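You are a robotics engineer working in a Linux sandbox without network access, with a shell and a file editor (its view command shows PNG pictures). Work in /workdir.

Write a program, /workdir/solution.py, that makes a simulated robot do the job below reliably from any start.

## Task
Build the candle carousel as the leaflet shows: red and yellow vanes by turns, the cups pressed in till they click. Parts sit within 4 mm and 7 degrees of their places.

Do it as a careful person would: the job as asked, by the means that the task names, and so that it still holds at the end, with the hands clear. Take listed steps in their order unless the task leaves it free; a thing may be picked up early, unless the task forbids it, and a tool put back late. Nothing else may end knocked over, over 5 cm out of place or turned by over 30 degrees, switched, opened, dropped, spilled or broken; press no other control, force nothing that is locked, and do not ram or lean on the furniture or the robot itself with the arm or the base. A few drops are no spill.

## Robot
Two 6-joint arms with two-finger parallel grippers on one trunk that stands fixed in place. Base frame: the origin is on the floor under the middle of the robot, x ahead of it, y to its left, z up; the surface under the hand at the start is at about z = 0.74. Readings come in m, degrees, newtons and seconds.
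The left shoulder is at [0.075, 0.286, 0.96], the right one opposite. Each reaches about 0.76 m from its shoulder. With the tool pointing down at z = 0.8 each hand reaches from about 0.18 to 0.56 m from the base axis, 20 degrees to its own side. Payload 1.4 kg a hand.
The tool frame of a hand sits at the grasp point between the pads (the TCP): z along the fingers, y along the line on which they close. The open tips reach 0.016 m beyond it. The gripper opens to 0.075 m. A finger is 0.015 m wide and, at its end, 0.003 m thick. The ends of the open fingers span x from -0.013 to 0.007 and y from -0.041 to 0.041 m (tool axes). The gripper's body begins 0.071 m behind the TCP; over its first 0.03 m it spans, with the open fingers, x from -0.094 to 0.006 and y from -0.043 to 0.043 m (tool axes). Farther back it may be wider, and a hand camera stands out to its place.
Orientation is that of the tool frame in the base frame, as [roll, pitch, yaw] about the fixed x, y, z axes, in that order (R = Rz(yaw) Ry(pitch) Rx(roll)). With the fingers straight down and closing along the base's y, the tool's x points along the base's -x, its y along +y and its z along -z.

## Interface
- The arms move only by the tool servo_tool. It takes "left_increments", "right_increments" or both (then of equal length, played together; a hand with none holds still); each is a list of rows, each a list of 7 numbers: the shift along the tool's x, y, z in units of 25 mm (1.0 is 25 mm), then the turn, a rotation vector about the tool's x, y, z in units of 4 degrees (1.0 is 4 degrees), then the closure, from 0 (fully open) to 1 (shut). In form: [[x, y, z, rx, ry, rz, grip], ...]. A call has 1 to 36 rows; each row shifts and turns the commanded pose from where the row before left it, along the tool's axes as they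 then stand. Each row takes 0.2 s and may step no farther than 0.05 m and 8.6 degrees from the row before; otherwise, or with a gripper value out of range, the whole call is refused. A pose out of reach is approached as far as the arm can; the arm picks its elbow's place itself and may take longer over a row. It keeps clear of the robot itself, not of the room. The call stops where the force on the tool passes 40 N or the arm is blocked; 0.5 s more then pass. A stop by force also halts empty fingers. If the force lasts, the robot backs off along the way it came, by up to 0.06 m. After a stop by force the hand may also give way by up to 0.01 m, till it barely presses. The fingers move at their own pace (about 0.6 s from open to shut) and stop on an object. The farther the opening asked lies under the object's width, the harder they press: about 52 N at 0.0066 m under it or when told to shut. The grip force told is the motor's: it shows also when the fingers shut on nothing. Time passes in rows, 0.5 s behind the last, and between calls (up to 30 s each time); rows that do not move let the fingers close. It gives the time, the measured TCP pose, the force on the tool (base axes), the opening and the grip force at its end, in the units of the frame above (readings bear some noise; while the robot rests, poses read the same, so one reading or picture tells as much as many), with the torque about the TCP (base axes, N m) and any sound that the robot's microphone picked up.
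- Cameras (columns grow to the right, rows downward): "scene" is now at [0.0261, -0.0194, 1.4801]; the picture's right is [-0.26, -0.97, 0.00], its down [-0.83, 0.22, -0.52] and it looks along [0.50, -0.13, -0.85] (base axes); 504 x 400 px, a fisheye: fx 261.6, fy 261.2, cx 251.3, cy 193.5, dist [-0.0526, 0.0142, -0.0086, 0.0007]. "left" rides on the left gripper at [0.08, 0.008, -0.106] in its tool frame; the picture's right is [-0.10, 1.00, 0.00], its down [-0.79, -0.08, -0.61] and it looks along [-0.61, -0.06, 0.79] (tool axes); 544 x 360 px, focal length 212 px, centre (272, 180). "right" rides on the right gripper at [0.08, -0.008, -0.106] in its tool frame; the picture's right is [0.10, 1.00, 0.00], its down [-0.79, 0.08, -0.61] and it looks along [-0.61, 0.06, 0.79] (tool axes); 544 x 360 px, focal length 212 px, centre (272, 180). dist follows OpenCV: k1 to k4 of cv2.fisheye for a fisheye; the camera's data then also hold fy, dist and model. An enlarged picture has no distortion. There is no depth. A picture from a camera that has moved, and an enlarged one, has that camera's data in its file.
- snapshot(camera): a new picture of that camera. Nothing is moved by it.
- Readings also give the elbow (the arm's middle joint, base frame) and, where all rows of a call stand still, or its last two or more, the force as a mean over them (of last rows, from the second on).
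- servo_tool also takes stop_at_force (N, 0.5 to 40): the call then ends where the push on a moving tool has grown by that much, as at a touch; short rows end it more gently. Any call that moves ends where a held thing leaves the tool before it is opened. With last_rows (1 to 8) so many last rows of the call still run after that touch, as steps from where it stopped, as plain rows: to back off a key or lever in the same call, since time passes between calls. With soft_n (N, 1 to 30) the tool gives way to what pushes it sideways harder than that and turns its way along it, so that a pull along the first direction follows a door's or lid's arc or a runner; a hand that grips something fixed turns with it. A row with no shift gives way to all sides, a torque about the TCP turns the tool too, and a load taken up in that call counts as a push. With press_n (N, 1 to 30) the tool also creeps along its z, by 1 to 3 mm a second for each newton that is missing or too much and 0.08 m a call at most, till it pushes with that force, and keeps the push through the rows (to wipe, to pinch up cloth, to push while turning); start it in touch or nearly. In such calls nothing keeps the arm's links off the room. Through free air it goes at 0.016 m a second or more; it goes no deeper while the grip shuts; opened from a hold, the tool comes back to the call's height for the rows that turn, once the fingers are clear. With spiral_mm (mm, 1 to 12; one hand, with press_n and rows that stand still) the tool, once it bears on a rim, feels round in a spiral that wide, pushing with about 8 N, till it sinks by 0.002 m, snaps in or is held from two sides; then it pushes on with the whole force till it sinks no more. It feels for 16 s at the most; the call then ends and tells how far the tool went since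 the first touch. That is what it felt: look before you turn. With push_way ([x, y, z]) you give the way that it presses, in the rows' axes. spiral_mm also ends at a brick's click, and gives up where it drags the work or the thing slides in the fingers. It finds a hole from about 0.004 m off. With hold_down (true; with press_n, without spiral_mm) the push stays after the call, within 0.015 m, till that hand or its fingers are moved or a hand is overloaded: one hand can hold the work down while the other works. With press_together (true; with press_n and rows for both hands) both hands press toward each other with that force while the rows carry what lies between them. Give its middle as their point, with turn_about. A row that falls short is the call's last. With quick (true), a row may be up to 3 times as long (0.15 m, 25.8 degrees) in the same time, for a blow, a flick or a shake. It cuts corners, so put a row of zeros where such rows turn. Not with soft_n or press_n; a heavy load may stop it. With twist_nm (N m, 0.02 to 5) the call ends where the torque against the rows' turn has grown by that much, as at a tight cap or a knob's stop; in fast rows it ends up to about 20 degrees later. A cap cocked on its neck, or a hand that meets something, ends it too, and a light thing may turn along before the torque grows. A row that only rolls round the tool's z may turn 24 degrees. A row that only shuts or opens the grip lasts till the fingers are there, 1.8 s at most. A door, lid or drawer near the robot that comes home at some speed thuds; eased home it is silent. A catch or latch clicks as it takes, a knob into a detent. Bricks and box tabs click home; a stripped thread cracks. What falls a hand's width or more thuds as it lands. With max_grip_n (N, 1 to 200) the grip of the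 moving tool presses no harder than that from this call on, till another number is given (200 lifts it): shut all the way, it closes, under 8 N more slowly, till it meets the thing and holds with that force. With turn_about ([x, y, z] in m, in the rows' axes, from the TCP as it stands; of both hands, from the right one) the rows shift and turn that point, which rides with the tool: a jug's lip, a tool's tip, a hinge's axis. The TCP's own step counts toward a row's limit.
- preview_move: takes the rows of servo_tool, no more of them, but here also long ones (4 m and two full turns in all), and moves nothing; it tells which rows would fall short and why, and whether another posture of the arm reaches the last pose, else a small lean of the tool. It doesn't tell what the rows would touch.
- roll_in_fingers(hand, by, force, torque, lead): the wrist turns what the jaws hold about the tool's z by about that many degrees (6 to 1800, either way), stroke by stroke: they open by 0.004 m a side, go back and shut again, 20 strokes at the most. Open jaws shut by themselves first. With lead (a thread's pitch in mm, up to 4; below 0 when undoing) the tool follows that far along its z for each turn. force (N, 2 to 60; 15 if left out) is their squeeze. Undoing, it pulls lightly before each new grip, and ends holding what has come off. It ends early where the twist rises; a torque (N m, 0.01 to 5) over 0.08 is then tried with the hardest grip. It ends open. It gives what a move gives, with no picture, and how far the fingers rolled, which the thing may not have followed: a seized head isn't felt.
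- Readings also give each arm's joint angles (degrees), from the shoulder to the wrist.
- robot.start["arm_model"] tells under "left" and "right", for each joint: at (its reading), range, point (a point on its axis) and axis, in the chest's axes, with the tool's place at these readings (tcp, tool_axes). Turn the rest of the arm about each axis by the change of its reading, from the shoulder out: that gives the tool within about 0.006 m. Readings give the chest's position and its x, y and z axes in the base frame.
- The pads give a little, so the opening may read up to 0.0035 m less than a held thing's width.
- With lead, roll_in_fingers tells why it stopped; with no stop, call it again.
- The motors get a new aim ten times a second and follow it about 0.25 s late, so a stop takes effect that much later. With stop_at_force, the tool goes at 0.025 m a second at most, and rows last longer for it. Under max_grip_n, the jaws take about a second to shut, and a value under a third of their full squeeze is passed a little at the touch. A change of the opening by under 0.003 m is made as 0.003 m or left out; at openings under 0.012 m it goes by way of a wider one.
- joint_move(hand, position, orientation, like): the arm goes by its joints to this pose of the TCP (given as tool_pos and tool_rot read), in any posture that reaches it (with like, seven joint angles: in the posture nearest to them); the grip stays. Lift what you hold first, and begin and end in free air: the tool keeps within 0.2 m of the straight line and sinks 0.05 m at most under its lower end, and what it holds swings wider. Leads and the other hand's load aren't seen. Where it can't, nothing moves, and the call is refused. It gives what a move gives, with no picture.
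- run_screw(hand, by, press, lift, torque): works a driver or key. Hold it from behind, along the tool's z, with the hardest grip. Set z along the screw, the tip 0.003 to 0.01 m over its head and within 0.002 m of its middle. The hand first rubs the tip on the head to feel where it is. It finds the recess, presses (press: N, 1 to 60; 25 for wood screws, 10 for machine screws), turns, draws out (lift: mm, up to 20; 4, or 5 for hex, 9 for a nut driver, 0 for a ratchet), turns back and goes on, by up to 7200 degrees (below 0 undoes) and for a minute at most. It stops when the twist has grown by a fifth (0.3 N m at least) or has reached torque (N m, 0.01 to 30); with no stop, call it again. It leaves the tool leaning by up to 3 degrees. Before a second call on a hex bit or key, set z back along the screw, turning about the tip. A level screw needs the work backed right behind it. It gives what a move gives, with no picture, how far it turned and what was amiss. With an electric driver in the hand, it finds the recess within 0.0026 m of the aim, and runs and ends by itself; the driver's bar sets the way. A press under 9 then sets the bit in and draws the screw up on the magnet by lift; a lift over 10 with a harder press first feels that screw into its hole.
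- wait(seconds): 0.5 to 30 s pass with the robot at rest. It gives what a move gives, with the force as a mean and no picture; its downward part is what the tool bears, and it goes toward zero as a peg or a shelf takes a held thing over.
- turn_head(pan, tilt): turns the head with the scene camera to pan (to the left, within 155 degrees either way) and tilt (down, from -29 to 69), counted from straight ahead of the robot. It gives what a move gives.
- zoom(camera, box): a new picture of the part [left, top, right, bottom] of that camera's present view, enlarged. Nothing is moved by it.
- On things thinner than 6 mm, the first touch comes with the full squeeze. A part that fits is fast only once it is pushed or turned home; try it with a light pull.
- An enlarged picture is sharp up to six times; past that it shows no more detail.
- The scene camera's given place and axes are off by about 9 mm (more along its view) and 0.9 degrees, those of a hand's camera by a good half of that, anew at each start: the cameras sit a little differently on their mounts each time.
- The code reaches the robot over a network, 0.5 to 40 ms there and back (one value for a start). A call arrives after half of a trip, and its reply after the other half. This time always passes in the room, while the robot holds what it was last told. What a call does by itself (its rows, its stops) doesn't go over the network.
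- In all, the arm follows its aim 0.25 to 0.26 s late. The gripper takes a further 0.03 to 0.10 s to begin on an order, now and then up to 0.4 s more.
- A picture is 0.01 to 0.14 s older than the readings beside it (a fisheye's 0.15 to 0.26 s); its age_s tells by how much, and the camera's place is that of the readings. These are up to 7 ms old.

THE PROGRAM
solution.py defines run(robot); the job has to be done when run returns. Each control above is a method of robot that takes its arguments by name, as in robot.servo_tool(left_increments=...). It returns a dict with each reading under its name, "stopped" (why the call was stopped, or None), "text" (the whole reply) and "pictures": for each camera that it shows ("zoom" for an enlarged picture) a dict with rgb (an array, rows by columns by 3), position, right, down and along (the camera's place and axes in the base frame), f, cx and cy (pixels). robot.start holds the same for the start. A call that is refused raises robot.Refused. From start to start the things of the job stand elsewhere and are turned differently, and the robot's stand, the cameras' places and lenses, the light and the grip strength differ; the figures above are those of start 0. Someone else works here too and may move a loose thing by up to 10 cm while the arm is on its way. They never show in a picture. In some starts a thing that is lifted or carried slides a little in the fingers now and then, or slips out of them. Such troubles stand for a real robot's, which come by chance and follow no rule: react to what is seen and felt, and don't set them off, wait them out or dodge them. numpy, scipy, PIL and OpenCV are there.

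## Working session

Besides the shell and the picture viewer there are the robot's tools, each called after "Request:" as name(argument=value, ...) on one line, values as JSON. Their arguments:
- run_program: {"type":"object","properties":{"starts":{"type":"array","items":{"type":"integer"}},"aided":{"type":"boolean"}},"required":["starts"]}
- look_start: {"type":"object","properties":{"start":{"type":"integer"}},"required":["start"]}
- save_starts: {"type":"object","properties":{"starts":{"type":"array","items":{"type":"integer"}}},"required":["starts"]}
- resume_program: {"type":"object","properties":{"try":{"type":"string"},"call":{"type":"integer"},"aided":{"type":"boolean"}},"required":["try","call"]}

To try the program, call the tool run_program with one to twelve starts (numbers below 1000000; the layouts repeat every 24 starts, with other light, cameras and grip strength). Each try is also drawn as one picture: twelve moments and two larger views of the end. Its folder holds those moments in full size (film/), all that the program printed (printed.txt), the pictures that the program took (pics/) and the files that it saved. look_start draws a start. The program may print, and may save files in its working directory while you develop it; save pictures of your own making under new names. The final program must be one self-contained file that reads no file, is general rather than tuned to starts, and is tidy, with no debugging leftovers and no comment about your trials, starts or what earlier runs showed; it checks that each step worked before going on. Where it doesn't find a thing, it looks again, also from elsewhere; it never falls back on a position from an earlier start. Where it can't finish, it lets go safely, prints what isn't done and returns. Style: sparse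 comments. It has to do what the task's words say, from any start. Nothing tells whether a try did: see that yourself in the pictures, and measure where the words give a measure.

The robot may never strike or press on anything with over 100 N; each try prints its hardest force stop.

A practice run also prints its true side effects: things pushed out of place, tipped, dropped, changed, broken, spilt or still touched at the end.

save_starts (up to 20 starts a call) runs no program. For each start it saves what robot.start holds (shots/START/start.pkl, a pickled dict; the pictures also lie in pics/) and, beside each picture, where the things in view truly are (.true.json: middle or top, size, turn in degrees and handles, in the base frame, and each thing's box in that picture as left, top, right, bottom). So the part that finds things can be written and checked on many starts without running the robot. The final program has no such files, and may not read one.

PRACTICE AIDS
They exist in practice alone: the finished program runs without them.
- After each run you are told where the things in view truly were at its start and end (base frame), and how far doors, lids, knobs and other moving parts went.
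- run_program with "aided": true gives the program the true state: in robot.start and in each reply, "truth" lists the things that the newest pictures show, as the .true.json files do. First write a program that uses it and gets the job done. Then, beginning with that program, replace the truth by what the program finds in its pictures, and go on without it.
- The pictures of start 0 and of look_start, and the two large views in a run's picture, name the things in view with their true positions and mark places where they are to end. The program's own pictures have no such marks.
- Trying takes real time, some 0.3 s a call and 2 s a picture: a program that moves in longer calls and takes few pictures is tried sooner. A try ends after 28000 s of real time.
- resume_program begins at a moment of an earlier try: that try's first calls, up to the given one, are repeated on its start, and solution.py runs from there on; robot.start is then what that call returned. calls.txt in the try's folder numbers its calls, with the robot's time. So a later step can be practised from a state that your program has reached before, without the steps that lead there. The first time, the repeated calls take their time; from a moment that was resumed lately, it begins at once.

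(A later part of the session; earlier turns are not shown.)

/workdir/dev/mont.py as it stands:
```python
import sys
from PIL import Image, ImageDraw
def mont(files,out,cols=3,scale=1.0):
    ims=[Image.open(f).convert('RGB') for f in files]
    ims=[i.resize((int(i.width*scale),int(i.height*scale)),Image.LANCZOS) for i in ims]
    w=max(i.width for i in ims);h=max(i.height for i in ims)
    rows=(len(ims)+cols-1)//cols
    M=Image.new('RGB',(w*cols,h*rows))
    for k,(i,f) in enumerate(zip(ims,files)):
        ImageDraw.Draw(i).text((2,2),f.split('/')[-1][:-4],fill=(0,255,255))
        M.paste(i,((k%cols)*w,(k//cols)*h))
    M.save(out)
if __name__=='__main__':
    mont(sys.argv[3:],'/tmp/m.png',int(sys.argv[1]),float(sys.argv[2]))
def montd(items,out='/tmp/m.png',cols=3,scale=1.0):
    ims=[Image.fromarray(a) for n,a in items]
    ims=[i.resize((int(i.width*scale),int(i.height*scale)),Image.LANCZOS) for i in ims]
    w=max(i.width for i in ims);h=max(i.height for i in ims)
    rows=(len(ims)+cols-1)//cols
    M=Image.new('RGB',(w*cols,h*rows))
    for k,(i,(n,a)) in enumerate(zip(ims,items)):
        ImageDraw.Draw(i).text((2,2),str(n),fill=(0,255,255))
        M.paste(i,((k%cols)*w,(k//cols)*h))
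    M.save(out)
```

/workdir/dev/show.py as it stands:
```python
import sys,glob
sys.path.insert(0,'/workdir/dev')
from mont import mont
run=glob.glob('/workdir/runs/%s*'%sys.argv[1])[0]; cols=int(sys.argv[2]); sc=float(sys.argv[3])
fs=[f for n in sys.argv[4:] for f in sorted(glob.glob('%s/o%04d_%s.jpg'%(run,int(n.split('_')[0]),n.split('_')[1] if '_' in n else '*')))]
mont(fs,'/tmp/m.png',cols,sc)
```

```bash
cd /workdir && cat src/i_look.py; cat dev/t_edge2.py; cat dev/x_fetch.py; cat dev/t_ck.py
```

```text
# ---------------------------------------------------------------- looking from the hands

def outlooks(arm, point, distances, leans=(-10, 75), count=300, jitter=0.15):
    """Joint angles, picked at random, at which the hand's camera looks at the point."""
    random, poses = arm.cell.random, []
    facing = heading(point - arm.model.root[:3, 3])
    for _ in range(count):
        T = leaning(facing + random.uniform(-55, 55), random.uniform(*leans), random.uniform(-1, 1) ** 3 * 200)
        ahead = unit([*random.uniform(-jitter, jitter, 2), 1]) * random.uniform(*distances)
        poses.append(shift(*(point - apply(T @ arm.mount, ahead))) @ T)
    q = arm.model.joints_for(np.array(poses))
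    return q[arm.model.room(q) > 8]


def telling_views(arm, point, count):
    """Views of the base that tell the most about the arm."""
    q = outlooks(arm, point, (0.2, 0.3), (-15, 50), 900)
    tools = arm.model.true_pose(q)
    q = q[(tools[:, 2, 3] > TABLE_Z + 0.12) & ((tools @ arm.mount)[:, 2, 2] < -0.55)]
    q = q[arm.clearance(q, FULL_OPENING) >= FAR][:70]
    models, doubt, views = [arm.model.linearised(x, arm.mount)[1:] for x in q], arm.model.doubt, []
    for _ in range(count):
        best = int(np.argmax([np.linalg.slogdet(H @ doubt @ H.T + play)[1] for H, play in models]))
        H, play = models[best]
        doubt = doubt - doubt @ H.T @ np.linalg.solve(H @ doubt @ H.T + play, H @ doubt)
        views.append(q[best])
    return sorted(views, key=lambda x: x[5])


def seat_camera(arm, shots):
    """Finds the camera's place on the hand from the fingers in its pictures."""
    camera = Guess(arm.told_mount, spread(6, 0.4))
    sights = [Sight(picture, camera, fingers(opening), Guess(np.eye(4))) for picture, _, opening in shots]
    snap_to(sights[0], 24, camera)
    adjust(sights, (16, 10, 6, 4))
    if np.median([s.score for s in sights]) < 0.6:
        raise Trouble(f"the {arm.hand} camera doesn't show its fingers")
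    arm.mount = camera.pose


def sight_base(cell, arm, picture, q, opening):
    """Fits the hand's camera to the base, and lets the arm's model learn from that."""
    sights = []
    for roll in (0, -4, 4):
        camera = arm.model.expect(q, arm.mount)
        screens = [Thing("fingers", fingers(opening, True), camera.pose @ inv(arm.mount))]
        camera.pose = camera.pose @ turn("z", roll)
        sight = Sight(picture, camera, BASE, Guess(cell.base.pose), screens, 400)
        for reach, reaches in ((48, (12,)), (8, (8, 5, 4))):
            snap_to(sight, reach, camera)
            adjust([sight], reaches)
            screens[0].pose = camera.pose @ inv(arm.mount)
        sights.append(sight)
    sight = max(sights, key=lambda s: s.score)
    if sight.score > 0.5:
        arm.model.learn(q, arm.mount, sight.camera)
    return sight


def view_base(cell, arm):
    """Learns where the hand and its camera truly are, first from one high view of the base, then from several."""
    shots, top = [], apply(cell.base.pose, [0, 0, 20 * MM])
    way = unit((top - arm.model.root[:3, 3]) * [1, 1, 0])
    first = arm.model.joints_for(frame(arm.model.root[:3, 3] * [1, 1, 0] + 0.33 * way + 1.0 * UP) @ leaning(heading(way), 0))
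    for count in (1, 6):
        for i, q in enumerate(telling_views(arm, top, count) if shots else [first]):
            arm.asked = (0.075, 0.045, 0.02)[i % 3]
            arm.travel(q, 0.035)
            cell.call("wait", seconds=0.5)
            shots.append((Picture(cell.robot.snapshot(camera=arm.hand)["pictures"][arm.hand]), arm.q, arm.opening))
        arm.asked = FULL_OPENING
        seat_camera(arm, shots)
        arm.model.forget()
        sights = [s for s in (sight_base(cell, arm, *shot) for shot in shots) if s.score > 0.5]
        if len(sights) < 0.6 * len(shots):
            return False
    spots = np.c_[circle(0, 0, 0.06), np.full(24, 20 * MM)]
    wood = np.vstack([s.picture.sample(s.picture.project(apply(s.relative(), spots))[None])[0] for s in sights])
    arm.gains = WOOD_RGB / np.median(wood, 0)
    return True


def calibrate(cell, arm):
    """Views the base till it has stood still all the while."""
    for _ in range(4):
        before, seen = cell.base.pose, view_base(cell, arm)
        review(cell)
        if seen and np.linalg.norm(gap(cell.base.pose, before) * [1, 1, 1, 0.1, 0.1, 0.1]) < 0.002:
            return
        arm.model.forget()
    raise Trouble(f"the {arm.hand} camera doesn't show the base")


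def known_about(T, origin, mm, degrees):
    """Information on a pose at `origin` that is uncertain by so much along and about the axes of T."""
    A = np.kron(np.eye(2), T[:3, :3])
    A[:3, 3:] = -skew(origin - T[:3, 3]) @ T[:3, :3]
    return np.linalg.inv(A @ np.linalg.inv(spread(mm, degrees)) @ A.T)


def in_fingers(arm, looseness=1.0):
    return known_about(arm.pose(), arm.load.pose[:3, 3], (2 * looseness, 0.7, 2 * looseness), (2.5, 4 * looseness, 2.5))


def standing(thing, height=1.5):
    """What is known of a thing that isn't in a hand."""
    if thing.state != "loose":
        return spread([3, 3, height], [0.6, 0.6, 4])
    if angle(thing.pose[:3, 2], UP) < 5:
        return spread([6, 6, 1.2], [1.5, 1.5, 8])
    return known_about(frame(thing.middle()), thing.pose[:3, 3], [6, 6, 2], 6)


def whole_of(thing, margin=0.014):
    return apply(thing.pose, box_around(thing.shape.centre, thing.shape.half + margin))


def observe(cell, viewers, known, focus):
    """Fits things to new pictures of the focus, trusting the first camera's place; gives each thing's score.
    While the fit is poor it searches farther, and tries a load as turned between the pads."""
    pictures = [viewer.picture(focus) for viewer in viewers]
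    keep("observe", cell, viewers, known, focus, pictures)  #D
    before = [t.pose for t in known]  #D
    tilts = (-14, 14, -30, 30, -52, 52) if any(thing.state == "held" for thing in known) else ()
    best, scores = None, [0]
    for reach, tilt in [(0, 0), (5, 0), (12, 0)] + [(15, tilt) for tilt in tilts]:
        if min(scores) < (0.5 if tilt else 0.58):
            sights = fit_together(cell, viewers, pictures, known, reach * MM, tilt)
            merit = sum(s.gain - (0.05 * bool(reach) + 0.03 * bool(tilt)) * len(s.points) * s.spacing for s in sights)
            if not best or merit > best[0]:
                counts, marks = np.array([(len(s.points), s.score) for s in sights]).T.reshape(2, len(viewers), -1)
                best, scores = (merit, sights), (counts * marks).sum(0) / (counts.sum(0) + 15)
                how = reach, tilt, marks, counts  #D
    for thing, sight in zip(known, best[1]):
        thing.pose = sight.body.pose
    cell.settle(known)
    note("observe", [t.name for t in known], scores, *how, *[gap(t.pose, b) * MD for t, b in zip(known, before)], "cam", gap(best[1][-1].camera.pose, best[1][-1].camera.prior) * MD, shot=best[1])  #D
    return scores


def fit_together(cell, viewers, pictures, known, reach, tilt):
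    """Sights of each thing in each picture, fitted after a search for shifts of up to `reach`."""
    tilted = {arm.load: arm.pose() @ turn("y", tilt) @ arm.hold for arm in cell.arms if arm.load}
    bodies = {thing: Guess(tilted.get(thing, thing.pose), information) for thing, information in known.items()}
    sights, riders = [], []
    for viewer, picture in zip(viewers, pictures):
        camera = Guess(viewer.camera(), spread(2, 0.3) if sights else None)
        eye = camera.pose[:3, 3]
        for i, (thing, body) in enumerate(bodies.items()):
            screens = cell.screens(eye, thing.middle(), thing.shape.radius, [thing])
            sights.append(Sight(picture, camera, thing.shape, body, screens, 300))
            own = thing is viewer.load
            landmark = camera.known is not None and not i and (own or thing.state != "held")
            if reach and not (own and tilt and not landmark):
                pixels = min(reach, 5 * MM if own else reach) * picture.f / np.linalg.norm(thing.middle() - eye)
                snap_to(sights[-1], int(np.clip(pixels, 4, 120)), camera if landmark else body)
            riders += [Sight(picture, camera, t.shape, body, cell.screens(eye, t.middle(), t.shape.radius, [t]), 110, t.seat)
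                       for t in cell.children(thing) if t not in known and t.name in ("pumpkin", "cup")]
    adjust(sights + riders, (12, 8, 5, 4))
    return sights


def look_closer(cell, arm, thing):
    """Finds from the hand how a loose thing truly lies."""
    picture, camera, eye = arm.picture(whole_of(thing, 0.02)), Guess(arm.camera()), cell.head.camera()[:3, 3]
    keep("closer", cell, arm, thing, picture)  #D
    screens, sights = cell.screens(camera.pose[:3, 3], thing.middle(), thing.shape.radius, [thing]), []
    for reach in (0.008, 0.016, 0.03):
        if not sights or sights[0].score < 0.6:
            start = Guess(thing.pose, standing(thing), 0.12, thing.holder)
            sights.append(best_fit(picture, camera, thing.shape, [start], screens, reach))
    sight = max(sights, key=lambda s: s.gain)
    if sight.score < 0.6:
        others = guesses(cell, thing.kind, eye, apply(thing.pose, thing.kind.spot), heading(thing.pose[:, 0]))
        sight = max(sight, explain(cell, picture, camera, thing.kind, others, eye, [thing]), key=lambda s: s.gain)
    note("closer", thing.name, sight.score, gap(sight.body.pose, thing.pose) * MD, shot=[sight])  #D
    if sight.score < 0.4:
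        cell.forget(thing)
        raise Trouble(f"the {thing.name} isn't where it was")
    thing.pose, thing.holder = sight.body.pose, sight.body.holder


def look_at_load(cell, arm):
    """Finds how the thing lies in the fingers, which hide too much of it for the hand's camera alone."""
    thing = arm.load
    if not arm.holding() or observe(cell, [arm, cell.head], {thing: in_fingers(arm)}, whole_of(thing, 0.02))[0] < 0.2:
        raise Trouble(f"the {thing.name} isn't in the fingers")


def look_around(cell, kind):
    """Seeks missing parts with the hands' cameras, from places that see past the carousel."""
    for x, y in ((0.6, 0.1), (0.45, 0.35), (0.62, 0.3), (0.4, 0.05)):
        for arm in cell.arms:
            q = outlooks(arm, np.array([x, y * arm.side, TABLE_Z]), (0.3, 0.42), (-10, 45))
            q = q[(arm.model.true_pose(q) @ arm.mount)[:, 2, 2] < -0.7]
            q = q[arm.clearance(q, FULL_OPENING, mate=False) >= FAR] if len(q) else q
            if len(q) and not arm.load:
                cell.park(cell.other(arm))
                arm.asked = FULL_OPENING
                arm.travel(q[np.argmin(arm.sweep(q - arm.q))])
                cell.call("wait", seconds=0.5)
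                picture = Picture(cell.robot.snapshot(camera=arm.hand)["pictures"][arm.hand], arm.gains)
                search(cell, arm, Plan([picture], arm.camera()))
                if cell.named(kind.name, "loose"):
                    return


def in_sight(cell, eye, points, but=(), more=()):
    """The share of the points that nothing hides from the eye."""
    hidden = np.zeros(len(points), bool)
    for t in cell.screens(eye, points.mean(0), 0.03, but, more):
        back = inv(t.pose)
        hidden |= t.shape.blocks(apply(back, eye), apply(back, points), 2 * MM, -0.4 * MM)
    return 1 - hidden.mean()


def post_lookout(cell, arm, points, but):
    """Sends the idle hand to where it sees the points across the working hand's line of sight."""
    idle, middle = cell.other(arm), points.mean(0)
    q = outlooks(idle, middle, (0.2, 0.46), (0, 75), 1100)
    eyes = (idle.model.true_pose(q) @ idle.mount)[:, :3, 3]
    rays = unit(eyes - middle)
    costs = (np.abs(rays @ unit(arm.camera()[:3, 3] - middle)) + 2 * np.maximum(0.4 - rays[:, 2], 0)
             + 1.5 * np.linalg.norm(eyes - middle, axis=1) + 0.2 * idle.sweep(q - idle.q))
    clear = np.nonzero(idle.clearance(q, FULL_OPENING) > 0.028)[0] if len(q) else []
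    best = sorted(clear, key=lambda i: costs[i])[:25]
    own = {i: Thing("fingers", fingers(FULL_OPENING, True), idle.model.true_pose(q[i])) for i in best}
    best.sort(key=lambda i: costs[i] - 3 * in_sight(cell, eyes[i], points, but, [own[i]]))
    idle.asked = FULL_OPENING
    for i in best[:3]:
        if idle.plan(q[i], 0.022) is not None:
            idle.travel(q[i])
            cell.call("wait", seconds=0.5)
            return idle
    return cell.head
from t_ck import *
import replay
for run,n in (('042_start91',1369),('031_start67',1069)):
  c=ck(run,n)
  th=c.named('yellow vane','loose')[0]; a=c.arms[1]; th.pose=out_of_table(th.shape,th.pose)@th.pose
  print(th.middle()*1000,heading(th.pose[:,0]),a.model.errors)
  pivot=apply(th.pose,np.array([3,0,8])*MM)
  for deg in (-50,-60,-70,-80,-90,-100):
    st=Stroke(th,pivot,deg)
    with st.made(c,deg):
        g,S=starts_for(c,[th]); S.sort(key=lambda s:s.cost); print(deg,len(S),[(round(s.cost,2),np.round(a.model.joints_for(s.tool))) for s in S[:1]])
  for X in (92,98,104,108):
   for h in (8,10,12):
    for behind in (10,14,18,22):
        end=apply(th.pose,np.array([X,0,27])*MM); st=Stroke(th,pivot,-80)
        s=best_push(c,st,[(th,st.spot(end,behind,np.hypot(*(end-pivot)[:2]),TABLE_Z+h*MM))],some_leans(700,68,1))
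        if s: print(X,h,behind,s and (round(s.cost,2),s.target[1],np.round(a.model.joints_for(s.tool)),round(angle(s.tool[:3,2],-UP))))
SKIP=()
def run(robot):
    robot=Tap(robot); c=resumed(robot); kind=KINDS['yellow vane']
    try:
        for i in range(int(open('/workdir/dev/steps.txt').read())):
            if len(c.named(kind.name,'set'))==3: break
            try: checkpoint(c); advance(c,kind)
            except Trouble as e: note('TROUBLE',e); recover(c)
            note('VANE',true_of('yellow vane',np.array([.8,-.34,.75])))
        finish(c)
    finally: robot.save()
from replay import *
import time,glob,sys
load(globals(),'y')
def ck(run,n):
    return restore(glob.glob('/workdir/runs/%s*/ck%04d.pkl'%(run,n))[0])
```

```bash
cd /workdir && ls runs | tail -15; ls runs/042_start91* | head -20; ls runs/042_start91* | wc -l; grep -n "TROUBLE\|thud" runs/042_start91*/log.txt | head -60; cat dev/t_obs2.py; cat dev/rec.py
```

```text
039_start67
040_start67
041_start67
042_start48
042_start49
042_start51
042_start52
042_start54
042_start55
042_start57
042_start59
042_start61
042_start63
042_start65
042_start91
calls.txt
ck0069.pkl
ck0078.pkl
ck0081.pkl
ck0084.pkl
ck0097.pkl
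ck0135.pkl
ck0138.pkl
ck0141.pkl
ck0156.pkl
ck0185.pkl
ck0188.pkl
ck0191.pkl
ck0206.pkl
ck0238.pkl
ck0257.pkl
ck0272.pkl
ck0309.pkl
ck0325.pkl
ck0365.pkl
457
10:71 97/193 TROUBLE the turntable isn't where it was
127:296 449/937 TROUBLE the turntable doesn't show where it should
151:352 533/1140 TROUBLE the turntable doesn't show where it should
171:384 586/1276 TROUBLE the turntable doesn't show where it should
381:786 1242/2592 TROUBLE the red vane doesn't show where it should
383:790 1251/2612 TEXT servo_tool heard: thud
400:816 1306/2722 TROUBLE the red vane isn't where it should be in the fingers
448:916 1491/3114 TROUBLE the fingers missed the red vane
496:1035 1742/3611 TROUBLE the red vane isn't where it was
510:1045 1775/3674 TROUBLE the red vane isn't where it was
516:1059 1811/3735 TROUBLE the red vane isn't where it was
523:1091 1890/3864 TROUBLE the red vane isn't where it was
533:1104 1928/3937 TROUBLE the red vane isn't where it was
539:1121 1965/3995 TROUBLE the red vane isn't where it was
545:1135 2001/4054 TROUBLE the red vane isn't where it was
551:1145 2028/4104 TROUBLE the red vane isn't where it was
557:1158 2065/4174 TROUBLE the red vane isn't where it was
563:1167 2090/4219 TROUBLE the red vane isn't where it was
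670:1369 2437/4902 TROUBLE there is no way to bring the yellow vane to its place
689:1374 2446/4922 TROUBLE there is no way to bring the yellow vane to its place
708:1379 2455/4942 TROUBLE there is no way to bring the yellow vane to its place
727:1384 2464/4963 TROUBLE there is no way to bring the yellow vane to its place
import pickle,numpy as np,collections
np.set_printoptions(precision=2,suppress=True,linewidth=220)
O=sorted(pickle.load(open('/tmp/obs0.pkl','rb'))+pickle.load(open('/tmp/obs1.pkl','rb')),key=lambda o:o[0]); R=collections.defaultdict(list)
for o in O: R[' '.join(n.split()[-1]+'/'+h for n,h in zip(o[1],o[2]))].append(o)
f=lambda v:'['+' '.join('%.0f'%x for x in np.ravel(v))+']'
for k,v in sorted(R.items()):
    S=np.array([o[3] for o in v]); print(k,len(v),np.percentile(S,[0,5,25,50],axis=0).T.round(2).tolist(),'cpu %.1f'%np.mean([o[-1] for o in v]))
    for o in v:
        if min(o[3])<.42 or o[5] or max(np.abs(g[:3]).max() for g in o[8])>9: print('    ',o[0],o[3],o[4],o[5],f(o[6]*100),f(o[7]),*[f(g) for g in o[8]],'cam',f(o[9][:3]))
import pickle, time, os, copy
np.set_printoptions(precision=1,suppress=True,linewidth=190,floatmode='fixed')
MD=np.array([1000]*3+[57.3]*3)
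T0=time.time(); LOG=[]; SHOTS=[]; TAP=[]
def fmt(x):
    if isinstance(x,(float,np.floating)): return '%.2f'%x
    if isinstance(x,np.ndarray): return '['+' '.join(('%.2f' if np.abs(x).max()<1.001 else '%.1f')%v for v in x.ravel())+']'
    return str(x)
def note(*a,shot=None):
    t=TAP[0] if TAP else None
    s='%s %s '%(t.n if t else '', '%.0f/%.0f'%(t.last['time_s'],time.time()-T0) if t else '')+' '.join(fmt(x) for x in a)
    if shot and t:
        for k,p in enumerate({id(x.picture):x.picture for x in shot}.values()):
            im=np.clip(p.rgb,0,255).astype(np.uint8)
            for x in shot:
                if x.picture is p and len(x.points):
                    x.pull(1.0); u=x.picture.project(apply(x.relative(),x.points))
                    for v,q in zip(u,x.support): cv2.circle(im,tuple(np.round(v*16).astype(int).tolist()),10,(0,255,0) if q>0.3 else (0,80,255),-1,cv2.LINE_AA,4)
            if p.size[0]>p.size[1]*1.4: im=im[::-1,::-1]
            cv2.imwrite('o%04d_%d.jpg'%(t.n,k),im[...,::-1])
    if t: open('log.txt','a').write(s+'\n')
    else: print(s)
class Tap:
    """records replies"""
    def __init__(s,robot,keep=False): s.r=robot; s.start=robot.start; s.Refused=robot.Refused; s.P=[]; s.L=[]; s.truth=robot.start.get('truth'); s.last=robot.start; s.n=0; s.keep=keep; TAP[:]=[s]
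    def __getattr__(s,name):
        def f(**kw):
            r=getattr(s.r,name)(**kw); s.n+=1
            if r.get('truth'): s.truth=r['truth']
            if 'left_tool_pos' in r: s.last=r
            st={k:v for k,v in s.last.items() if k not in('pictures','arm_model','truth')}
            if s.keep:
                for c,p in (r.get('pictures') or {}).items(): s.P.append((kw.get('camera',c),p,st,r.get('truth')))
            s.L.append((name,kw,st,r.get('text'),s.n,r.get('truth')))
            odd=[l for l in (r.get('text') or '').split('\n') if l and not l.startswith(('time_s','left_','right_','chest','head pan','left joints allow','right joints allow','stops so far'))]
            if odd and name not in('zoom','snapshot'): note('TEXT',name,' | '.join(odd))
            return r
        return f
    def save(s,**more): pickle.dump(dict(P=s.P,L=s.L,start=s.start,**more),open('data.pkl','wb'))
def shapes(): return [BASE,LEAFLET]+list(BOARDS)+[k.shape for k in KINDS.values()]
class _P(pickle.Pickler):
    def persistent_id(s,o):
        if isinstance(o,Tap): return ('tap',)
        if isinstance(o,Kind): return ('kind',o.name)
        if isinstance(o,Shape):
            k=[i for i,x in enumerate(shapes()) if x is o]
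            return ('shape',k[0]) if k else ('none',)
        if isinstance(o,Sight): return ('none',)
        if isinstance(o,type) and globals().get(o.__name__) is o and o.__name__!='Rotation': return ('class',o.__name__)
class _U(pickle.Unpickler):
    def persistent_load(s,p): return {'tap':lambda:TAP[0] if TAP else None,'kind':lambda:KINDS[p[1]],'shape':lambda:shapes()[p[1]],'none':lambda:None,'class':lambda:globals()[p[1]]}[p[0]]()
def checkpoint(cell,label=""):
    if not TAP: return
    cell.call("wait",seconds=.5); cell.reply={k:v for k,v in cell.reply.items() if k!="pictures"}
    n=TAP[0].n; _P(open('ck%04d.pkl'%n,'wb')).dump((n,cell)); note('CHECKPOINT',n,label)
def restore(path):
    n,cell=_U(open(path,'rb')).load()
    if TAP: TAP[0].n=n
    return cell
def resumed(robot):
    """the checkpoint whose time and readings match robot.start"""
    import glob,json
    if robot.start.get('time_s',0)<1: return None
    for f in open('/workdir/dev/resume.txt').read().split():
        f=glob.glob('/workdir/runs/%s*/ck%04d.pkl'%(f.split(':')[0],int(f.split(':')[1])))[0]; c=restore(f)
        if all(np.abs(np.array(c.reply[h+'_tool_pos'])-robot.start[h+'_tool_pos']).max()<.001 for h in HANDS) and abs(c.reply['time_s']-robot.start['time_s'])<35: return c
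    raise Exception('no checkpoint')
def true_of(name,near):
    t=min([x for x in TAP[0].truth or [] if name.split()[-1] in x['name']],key=lambda x:np.linalg.norm(np.array(x['centre'])-near),default=None)
    return t and (t['centre'],t['tilt'],t['yaw'],t['foot_top_z'])
def keep(what,*things):
    if not TAP: return
    saved=[(p,p.rgb) for t in things for p in (t if isinstance(t,list) else [t]) if isinstance(p,Picture)]; c=things[0]; rep=c.reply; c.reply={k:v for k,v in rep.items() if k!='pictures'}
    for p,rgb in saved: p.rgb=rgb.astype(np.float16)
    _P(open('k%04d_%s.pkl'%(TAP[0].n,what),'wb')).dump(things); c.reply=rep
    for p,rgb in saved: p.rgb=rgb
def kept(path):
    things=_U(open(path,'rb')).load()
    for t in things:
        for p in (t if isinstance(t,list) else [t]):
            if isinstance(p,Picture): p.rgb=p.rgb.astype(np.float32)
    return things
```

```bash
cd /workdir && sed -n 1,30p runs/042_start91*/log.txt | cut -c1-330; echo ...; sed -n 115,175p runs/042_start91*/log.txt | cut -c1-330
```

```text
7 6/14 flat 0.84 [534.7 0.9 743.3]
7 6/14 flat 0.75 [481.3 310.6 747.3]
7 6/15 flat 0.78 [539.2 -287.4 742.4]
7 6/15 scenery [0.83 0.75 0.78] [2.0 0.4 -4.9 -0.2 -0.0 0.0]
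42 55/123 carousel [0.81] [0.54 -0.00] [0.3]
68 92/184 carousel [0.80] [0.54 -0.00] [0.3]
69 93/185 CHECKPOINT 69 
69 93/186 ROUTE turntable 1.30 loose right 0.66 [-1.5 -0.3 121.3]  right 0.64 0 lean 49.95 49.99
71 97/193 closer turntable 0.04 [-21.5 -49.8 -1.5 -1.0 1.5 -3.5]
71 97/193 TROUBLE the turntable isn't where it was
76 101/207 carousel [0.81] [0.54 -0.00] [0.2]
76 101/208 seated? turntable 0.03 188
78 103/213 CHECKPOINT 78 
78 103/214 ROUTE turntable 1.29 loose right 0.65 [0.3 1.5 121.3]  right 0.64 0 lean 50.34 50.00
80 107/225 closer turntable 0.50 [0.4 -28.0 4.0 -4.6 -0.1 2.3]
81 113/229 CHECKPOINT 81 
81 113/230 ROUTE turntable 1.29 loose right 0.65 [-1.5 0.3 121.3]  right 0.64 0 lean 49.97 50.00
83 117/237 closer turntable 0.53 [0.1 10.0 8.7 2.4 -4.6 1.3]
84 118/238 CHECKPOINT 84 
84 118/238 ROUTE turntable 1.30 loose right 0.66 [0.3 1.5 121.3]  right 0.64 0 lean 53.05 50.00
86 124/246 closer turntable 0.64 [1.4 3.9 2.5 0.4 4.1 -0.7]
90 130/251 at grasp [0.24 -0.91 -0.09 -0.04 0.05 0.15]
91 132/253 closed turntable 18.50 20.40
96 136/265 observe ['turntable'] [0.72] 5 0 [0.70 0.79] [221.0 202.0] [-0.7 0.6 -0.9 1.3 0.3 -0.2] cam [-0.7 -1.9 3.0 -1.0 -0.2 -0.3]
97 137/266 CHECKPOINT 97 
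97 137/266 ROUTE turntable 0.20 held right 0.00 [0.8 3.5 122.1]  right 0.20 0 lean 51.79 51.30
102 148/285 over 0.53 0.67 86.24 0.52
106 154/299 observe ['base', 'turntable'] [0.84 0.70] 0 0 [0.00 0.70 0.90 0.74] [0.0 237.0 210.0 206.0] [4.9 -3.4 7.2 -0.1 -0.3 0.0] [-0.45 -0.35 0.23 -0.66 0.56 0.84] cam [0.2 -0.9 3.9 -0.3 -0.5 0.0]
106 154/299 misfit 5.02 80.03 1.29
108 156/303 over 0.54 0.23 78.46 0.35
...
279 425/876 misfit 1.18 23.79 0.44
283 434/892 over 0.56 0.94 16.38 0.39
285 434/898 observe ['turntable', 'pumpkin'] [0.30 0.51] 0 0 [0.53 0.70 0.10 0.15] [197.0 222.0 194.0 92.0] [0.7 1.2 1.2 0.3 -0.2 0.3] [0.3 -0.6 -0.5 1.9 -0.1 -0.2] cam [-2.6 0.1 2.6 -0.1 -0.2 0.1]
285 434/898 misfit 0.86 14.37 1.70
288 442/913 over 0.48 0.20 13.70 0.42
289 443/916 enter 0.36 10.86 0.59 F [-0.80 -0.40 0.50]
290 444/918 enter 1.12 9.43 0.70 F [0.00 -0.60 1.00]
291 446/921 enter 0.67 6.09 1.00 F [-0.80 0.30 0.90]
292 447/924 down 0.46 1.57 0.30 F [-3.0 1.0 0.9]
293 448/927 bear 3 0.47 -1.89 0.27 F [1.4 0.2 4.1]
296 449/937 observe ['turntable', 'pumpkin'] [0.29 0.47] 0 0 [0.46 0.62 0.09 0.16] [208.0 191.0 166.0 70.0] [0.6 1.9 -0.3 -0.0 -0.3 0.4] [0.2 -0.8 0.5 -1.4 0.1 0.2] cam [-0.3 2.1 -0.9 -0.3 -0.1 0.2]
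296 449/937 misfit 3.20 0.74 1.35
296 449/937 TROUBLE the turntable doesn't show where it should
302 459/960 observe ['pumpkin'] [0.69] 0 0 [0.71 0.79] [220.0 51.0] [-0.3 0.8 -0.2 1.3 0.5 -0.0] cam [0.05 0.26 0.16 0.07 -0.04 0.05]
308 467/985 carousel [0.83 0.72 0.81 0.71] [0.54 -0.00] [0.3, 169.9]
309 469/988 CHECKPOINT 309 
309 469/989 ROUTE pumpkin 1.02 held left 0.00 [2.1 7.5 33.0]  left 1.02 40 lean 29.47 53.24
309 469/989 CRANK 40 40 17 right 0.88 [0.51 -0.05 0.80] 55.54
314 479/1007 at grasp [0.68 0.39 0.33 0.26 -0.08 -0.03]
324 495/1050 carousel [0.82 0.72 0.81 0.61] [0.54 -0.00] [0.3, -151.6]
325 497/1053 CHECKPOINT 325 
325 497/1054 ROUTE pumpkin 0.59 held left 0.00 [2.1 7.5 33.0]  left 0.59 0 lean 29.47 53.25
329 506/1069 over 0.43 0.58 25.92 0.68
333 511/1085 observe ['turntable', 'pumpkin'] [0.52 0.68] 15 -14 [0.59 0.74 0.50 0.67] [194.0 219.0 208.0 156.0] [-1.8 1.5 1.8 -0.3 0.4 -0.1] [-0.0 -0.8 0.5 -2.6 -1.0 0.4] cam [-3.8 -6.0 -8.5 -0.4 0.8 -0.4]
333 511/1085 misfit 2.74 24.32 3.21
337 518/1097 over 0.73 0.38 17.06 0.71
339 518/1101 observe ['turntable', 'pumpkin'] [0.51 0.71] 12 0 [0.57 0.76 0.49 0.71] [199.0 221.0 200.0 159.0] [-0.04 -0.29 0.54 0.04 -0.14 -0.10] [-0.04 0.18 -0.04 0.03 0.14 0.37] cam [-4.5 -6.4 -8.3 -0.4 0.7 -0.5]
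339 518/1101 misfit 0.86 16.45 0.52
345 527/1117 over 0.22 1.77 11.84 0.12
346 528/1120 enter 0.81 9.77 0.37 F [-0.30 0.40 0.40]
347 530/1125 enter 0.84 7.83 0.52 F [-0.30 -0.40 0.20]
348 531/1127 enter 0.47 4.72 0.41 F [-0.30 -0.40 0.80]
349 532/1130 down 0.22 -0.21 0.41 F [-0.50 0.70 0.70]
350 533/1132 bear 3 0.50 -1.00 0.26 F [0.0 -1.2 2.7]
352 533/1140 observe ['turntable', 'pumpkin'] [0.27 0.47] 0 0 [0.45 0.66 0.07 0.21] [187.0 163.0 140.0 91.0] [-0.7 1.1 -0.8 -0.3 -0.9 -0.3] [-0.7 0.8 -0.1 1.0 0.6 -0.1] cam [-1.2 0.8 -0.5 -0.2 0.0 0.2]
352 533/1140 misfit 0.51 -0.06 1.79
352 533/1140 TROUBLE the turntable doesn't show where it should
358 544/1163 observe ['pumpkin'] [0.70] 0 0 [0.76 0.54] [223.0 12.0] [0.33 -0.29 -0.22 0.76 0.43 -0.01] cam [-0.09 0.13 -0.06 0.03 0.03 0.03]
364 551/1186 carousel [0.83 0.72 0.81 0.62] [0.54 -0.00] [0.3, -151.4]
365 553/1188 CHECKPOINT 365 
365 553/1189 ROUTE pumpkin 0.64 held left 0.00 [2.0 7.0 33.0]  left 0.64 0 lean 29.61 52.62
367 559/1198 over 0.32 2.06 25.86 0.31
371 565/1216 observe ['turntable', 'pumpkin'] [0.40 0.60] 15 -14 [0.50 0.61 0.32 0.64] [182.0 224.0 179.0 148.0] [-1.6 1.5 2.1 -0.2 0.3 -0.6] [-0.1 1.0 0.8 -3.2 -0.1 0.7] cam [-1.6 -5.1 -8.2 -1.7 1.7 -0.2]
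371 565/1216 misfit 2.17 24.13 3.10
373 570/1226 over 0.47 0.56 18.37 0.34
375 570/1234 observe ['turntable', 'pumpkin'] [0.40 0.63] 12 0 [0.51 0.63 0.32 0.69] [202.0 223.0 171.0 142.0] [-0.34 0.31 -0.05 -0.01 -0.08 0.08] [-0.14 0.34 0.13 0.09 0.30 0.79] cam [-0.2 -4.3 -9.3 -1.7 1.6 -0.1]
375 570/1234 misfit 0.59 18.55 0.49
376 576/1245 over 0.49 0.67 14.19 0.41
377 578/1248 enter 1.76 12.51 0.44 F [0.6 0.2 2.0]
378 579/1250 enter 2.95 11.92 0.73 F [-0.50 0.60 1.00]
379 580/1255 enter 5.25 10.34 1.58 F [0.2 0.7 1.7]
380 583/1263 rubbed 5.45 3.20 1.29 F [-0.90 0.20 -0.30]
381 585/1267 down 2.18 0.99 0.50 F [-1.6 1.9 1.9]
382 586/1270 bear 3 3.24 0.44 0.89 F [0.3 -0.4 1.8]
384 586/1276 observe ['turntable', 'pumpkin'] [0.26 0.41] 0 0 [0.46 0.64 0.05 0.05] [186.0 191.0 153.0 105.0] [0.2 -0.4 -0.6 -1.3 0.1 2.9] [0.2 0.2 -0.5 2.8 -0.2 -0.3] cam [-4.3 -1.1 2.5 0.5 -0.2 -0.1]
384 586/1276 misfit 2.78 1.53 4.69
384 586/1276 TROUBLE the turntable doesn't show where it should
388 592/1295 observe ['pumpkin'] [0.67] 0 0 [0.69 0.84] [220.0 44.0] [-0.2 -1.0 -0.5 1.0 0.4 -0.1] cam [0.05 0.34 0.10 0.08 -0.03 0.06]
394 600/1321 carousel [0.83 0.73 0.80 0.62] [0.54 -0.00] [0.3, -146.4]
395 602/1323 CHECKPOINT 395 
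395 602/1324 ROUTE pumpkin 0.80 held left 0.00 [2.1 6.9 33.0]  left 0.80 0 lean 29.83 53.58
```

```bash
cd /workdir && sed -n 368,404p runs/042_start91*/log.txt | cut -c1-330; ls runs/042_start91*/k07[6-9]*; cat src/d_arm.py
```

```text
762 1191/2494 ROUTE red vane 1.17 loose right 0.82 [53.1 -2.2 28.5]  right 0.35 0 lean 64.10 63.87
764 1199/2509 closer red vane 0.50 [0.6 -3.2 2.2 0.2 -2.1 0.8]
772 1216/2526 at grasp [-0.57 0.03 -0.05 -0.48 -0.05 0.31]
773 1217/2529 closed red vane 2.00 1.50
774 1222/2538 drawn 12.39 1.50 [1.00 -0.60 0.50]
775 1227/2546 drawn 22.29 1.50 [-0.1 0.3 1.1]
777 1229/2550 bears [0.00 -0.30 -0.20]
779 1229/2554 observe ['red vane'] [0.51] 5 0 [0.32 0.70] [207.0 248.0] [-7.9 -4.8 6.1 -1.2 2.4 0.3] cam [-1.5 -0.6 0.3 -0.3 -0.0 -0.4]
780 1230/2556 CHECKPOINT 780 
780 1230/2556 ROUTE red vane 0.27 held right 0.00 [60.1 1.4 24.8]  right 0.27 0 lean 65.97 66.22
782 1235/2567 over 0.78 1.56 27.03 0.59
786 1242/2592 observe ['hub', 'red vane'] [0.76 0.14] 15 52 [0.76 0.16 0.81 0.14] [204.0 158.0 256.0 186.0] [6.5 -3.1 12.2 -1.2 -0.3 0.1] [-29.1 -47.9 26.7 15.5 17.8 55.2] cam [3.2 -0.8 4.4 -1.1 -0.4 0.3]
786 1242/2592 misfit 59.09 40.13 60.57
786 1242/2592 TROUBLE the red vane doesn't show where it should
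788 1242/2600 observe ['red vane'] [0.12] 15 52 [0.07 0.22] [63.0 54.0] [32.1 -60.1 21.5 6.4 31.3 48.0] cam [-0.17 0.69 -0.12 0.14 -0.00 0.16]
790 1251/2612 TEXT servo_tool heard: thud
795 1256/2626 carousel [0.77 0.67 0.01 0.65 0.69 0.00 0.71 0.67 0.72 0.80 0.62 0.87] [0.54 -0.00] [0.2, -43.6, -145.2]
795 1256/2626 seated? red vane 0.06 178
795 1256/2626 seated? red vane 0.01 169
795 1256/2626 seated? red vane 0.08 185
795 1256/2626 seated? red vane 0.11 190
795 1256/2626 seated? red vane 0.12 180
795 1256/2626 seated? red vane 0.08 192
797 1265/2646 CHECKPOINT 797 
797 1265/2648 ROUTE red vane 2.23 loose left 0.79 [-1.5 -0.0 33.5] meet right 0.28 0 lean 42.41 59.89
799 1271/2655 closer red vane 0.77 [-2.3 4.7 3.2 1.1 -0.3 0.3]
805 1279/2664 at grasp [0.8 0.1 1.5 -0.3 -0.7 0.6]
806 1281/2667 closed red vane 4.40 4.80
811 1286/2678 observe ['red vane'] [0.58] 0 0 [0.73 0.27] [130.0 37.0] [-1.3 -1.4 2.3 0.4 -0.3 -0.0] cam [-0.12 0.81 0.45 0.31 -0.05 0.17]
812 1287/2680 CHECKPOINT 812 
812 1287/2681 ROUTE red vane 1.45 held left 0.00 [0.4 -0.1 31.2] meet right 0.28 0 lean 43.43 59.89
816 1306/2722 observe ['red vane'] [0.33] 0 0 [0.28 0.44] [218.0 138.0] [-4.0 2.9 3.6 -0.7 -0.3 -0.4] cam [-3.3 2.4 2.8 -0.2 -0.3 0.1]
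816 1306/2722 TROUBLE the red vane isn't where it should be in the fingers
824 1316/2743 observe ['red vane'] [0.65] 0 0 [0.40 0.82] [113.0 227.0] [4.3 -0.9 -1.2 1.1 1.8 -0.4] cam [1.2 1.5 -0.5 0.1 0.1 -0.5]
830 1326/2777 carousel [0.75 0.67 0.01 0.64 0.69 0.00 0.76 0.67 0.72 0.78 0.60 0.88] [0.54 -0.00] [0.2, -43.6, -145.2]
830 1326/2777 seated? red vane 0.05 175
830 1326/2777 seated? red vane 0.01 166
runs/042_start91/k0764_closer.pkl
runs/042_start91/k0779_observe.pkl
runs/042_start91/k0786_observe.pkl
runs/042_start91/k0788_observe.pkl
runs/042_start91/k0799_closer.pkl


# ---------------------------------------------------------------- the arms

def turns(axis, degrees):
    a = np.radians(degrees)
    i, j = (axis + 1) % 3, (axis + 2) % 3
    T = np.tile(np.eye(4), np.shape(a) + (1, 1))
    T[..., i, i] = T[..., j, j] = np.cos(a)
    T[..., j, i], T[..., i, j] = np.sin(a), -np.sin(a)
    return T


class Linkage:
    """The arm as its motors read it. Joints: swivel, shoulder, elbow, wrist pitch, wrist side, roll."""
    AXES = (2, 1, 1, 1, 0, 2)
    SQUARE = np.array([0, 0, 90, 90, 90, 0.0])

    def __init__(self, model, chest):
        used = [i for i, a in enumerate(model["axis"]) if np.any(a)]
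        at, limits, point, axis = (np.array(model[k], float)[used] for k in ("at", "range", "point", "axis"))
        moved, points, signs = np.eye(4), [], []
        for i in range(6):
            points.append(apply(moved, point[i]))
            signs.append(np.sign((moved[:3, :3] @ axis[i])[self.AXES[i]]))
            moved = moved @ frame(point[i]) @ turn(axis[i], self.SQUARE[i] - at[i]) @ frame(-point[i])
        wrist = np.array([points[5][0], points[0][1], points[4][2]])
        points[0][2] = points[1][2]
        self.root = chest @ frame(points[0])
        self.links = [(b - a) * [1, 0, 1] for a, b in zip(points[:4], points[1:4] + [wrist])]
        self.tool = frame((apply(moved, model["tcp"]) - wrist) * [1, 0, 1], np.diag([-1.0, 1, -1]))
        self.limits = np.sort((limits - self.SQUARE[:, None]) * np.array(signs)[:, None], axis=1)

    def chain(self, q, root):
        T, frames = root, []
        for i, axis in enumerate(self.AXES):
            if 0 < i < 5:
                T = T @ frame(self.links[i - 1])
            T = T @ turns(axis, q[..., i])
            frames.append(T)
        return frames

    def pose(self, q):
        return self.chain(q, self.root)[-1] @ self.tool

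    def solve(self, W):
        """Joint angles for wrist frames given in the root's axes; NaN beyond reach."""
        swivel = np.degrees(np.arctan2(W[..., 1, 3], W[..., 0, 3]))
        W = turns(2, -swivel) @ W
        side = -np.arcsin(np.clip(W[..., 1, 2], -1, 1))
        pitch = np.arctan2(W[..., 0, 2], W[..., 2, 2])
        roll = np.arctan2(W[..., 1, 0], W[..., 1, 1])
        shoulder, upper, fore, drop = (v[2] + 1j * v[0] for v in self.links)
        aim = W[..., 2, 3] + 1j * W[..., 0, 3] - drop * np.exp(1j * pitch) - shoulder
        cos = (np.abs(aim) ** 2 - abs(upper) ** 2 - abs(fore) ** 2) / (2 * abs(upper) * abs(fore))
        elbow = np.where(np.abs(cos) < 1, np.arccos(np.clip(cos, -1, 1)), np.nan) - np.angle(fore / upper)
        lift = np.angle(aim) - np.angle(upper + fore * np.exp(1j * elbow))
        bend = wrap(np.degrees(pitch - lift - elbow) + 90) - 90
        return np.stack([swivel, np.degrees(lift), np.degrees(elbow), bend, np.degrees(side), np.degrees(roll)], -1)

    def angles(self, T):
        return self.solve(inv(self.root) @ T @ inv(self.tool))


class ArmModel(Linkage):
    """Where the tool truly is: joint offsets, root and tool offsets and sag, learnt from pictures."""

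    def __init__(self, model, chest):
        super().__init__(model, chest)
        self.forget()

    def forget(self):
        self.errors = np.concatenate([np.zeros(18), [0.15, 0.08, 0.15]])
        self.doubt = np.diag(np.concatenate([[1, 1.2, 1, 2, 2, 2.5], [22, 18, 6, 0.5, 0.5, 0.8],
                                             [2, 2, 2, 0.4, 0.4, 0.4], [0.2, 0.2, 0.2]]) ** 2)

    def offsets(self, errors):
        scale = np.array([MM] * 3 + [np.pi / 180] * 3)
        return nudge(self.root, errors[6:12] * scale), self.tool @ nudge(np.eye(4), errors[12:18] * scale)

    def slack(self, q, errors):
        upper, fore, hand = np.moveaxis(np.radians(np.cumsum(q[..., 1:4], -1)), -1, 0)
        load = np.stack([1.2 * np.sin(upper) + 0.9 * np.cos(fore), 0.9 * np.cos(fore), -1.5 * np.sin(hand)], -1)
        out = np.zeros(np.shape(q)) + errors[:6]
        out[..., 1:4] += load * errors[18:]
        return out

    def frames(self, q, errors=None):
        errors = self.errors if errors is None else errors
        root, tool = self.offsets(errors)
        frames = self.chain(q + self.slack(q, errors), root)
        return frames + [frames[-1] @ tool]

    def true_pose(self, q):
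        return self.frames(q)[-1]

    def joints_for(self, T):
        root, tool = self.offsets(self.errors)
        q = self.solve(inv(root) @ T @ inv(tool))
        return q - self.slack(q, self.errors)

    def room(self, q):
        """Degrees left before the nearest joint limit; -inf beyond reach."""
        return np.nan_to_num(np.minimum(q - self.limits[:, 0], self.limits[:, 1] - q).min(-1), nan=-np.inf)

    def jacobian(self, q, point):
        frames = self.frames(q)
        axes = np.stack([T[..., :3, a] for T, a in zip(frames, self.AXES)], -2)
        levers = point[..., None, :] - np.stack([T[..., :3, 3] for T in frames[:6]], -2)
        return np.swapaxes(np.concatenate([cross(axes, levers), axes], -1), -1, -2)

    def linearised(self, q, mount):
        seen = self.true_pose(q) @ mount
        H = np.array([gap(self.frames(q, self.errors + 0.01 * e)[-1] @ mount, seen) for e in np.eye(21)]).T / 0.01
        J = self.jacobian(q, seen[:3, 3]) * np.radians([0.14, 0.04, 0.04, 0.05, 0.06, 0.06])
        return seen, H, J @ J.T + np.linalg.inv(spread(0.4, 0.06))

    def expect(self, q, mount):
        seen, H, play = self.linearised(q, mount)
        return Guess(seen, np.linalg.inv(H @ self.doubt @ H.T + play))

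    def learn(self, q, mount, camera):
        """Takes in a camera pose that was fitted starting from `expect`."""
        seen, H, play = self.linearised(q, mount)
        gain = self.doubt @ H.T @ np.linalg.inv(H @ self.doubt @ H.T + play)
        self.errors = self.errors + gain @ gap(camera.pose, seen)
        self.doubt = self.doubt - gain @ (H @ self.doubt @ H.T + play - camera.covariance) @ gain.T


def tool_reading(reply, hand):
    return frame(reply[hand + "_tool_pos"], Rotation.from_euler("xyz", reply[hand + "_tool_rot"], degrees=True).as_matrix())
```

```bash
cd /workdir && python3 dev/show.py 042_start91 3 0.9 296 352 384 786; ls runs/042_start91/o0786* runs/042_start91/o0296*
```

```text
runs/042_start91/o0296_0.jpg
runs/042_start91/o0296_1.jpg
runs/042_start91/o0786_0.jpg
runs/042_start91/o0786_1.jpg
```

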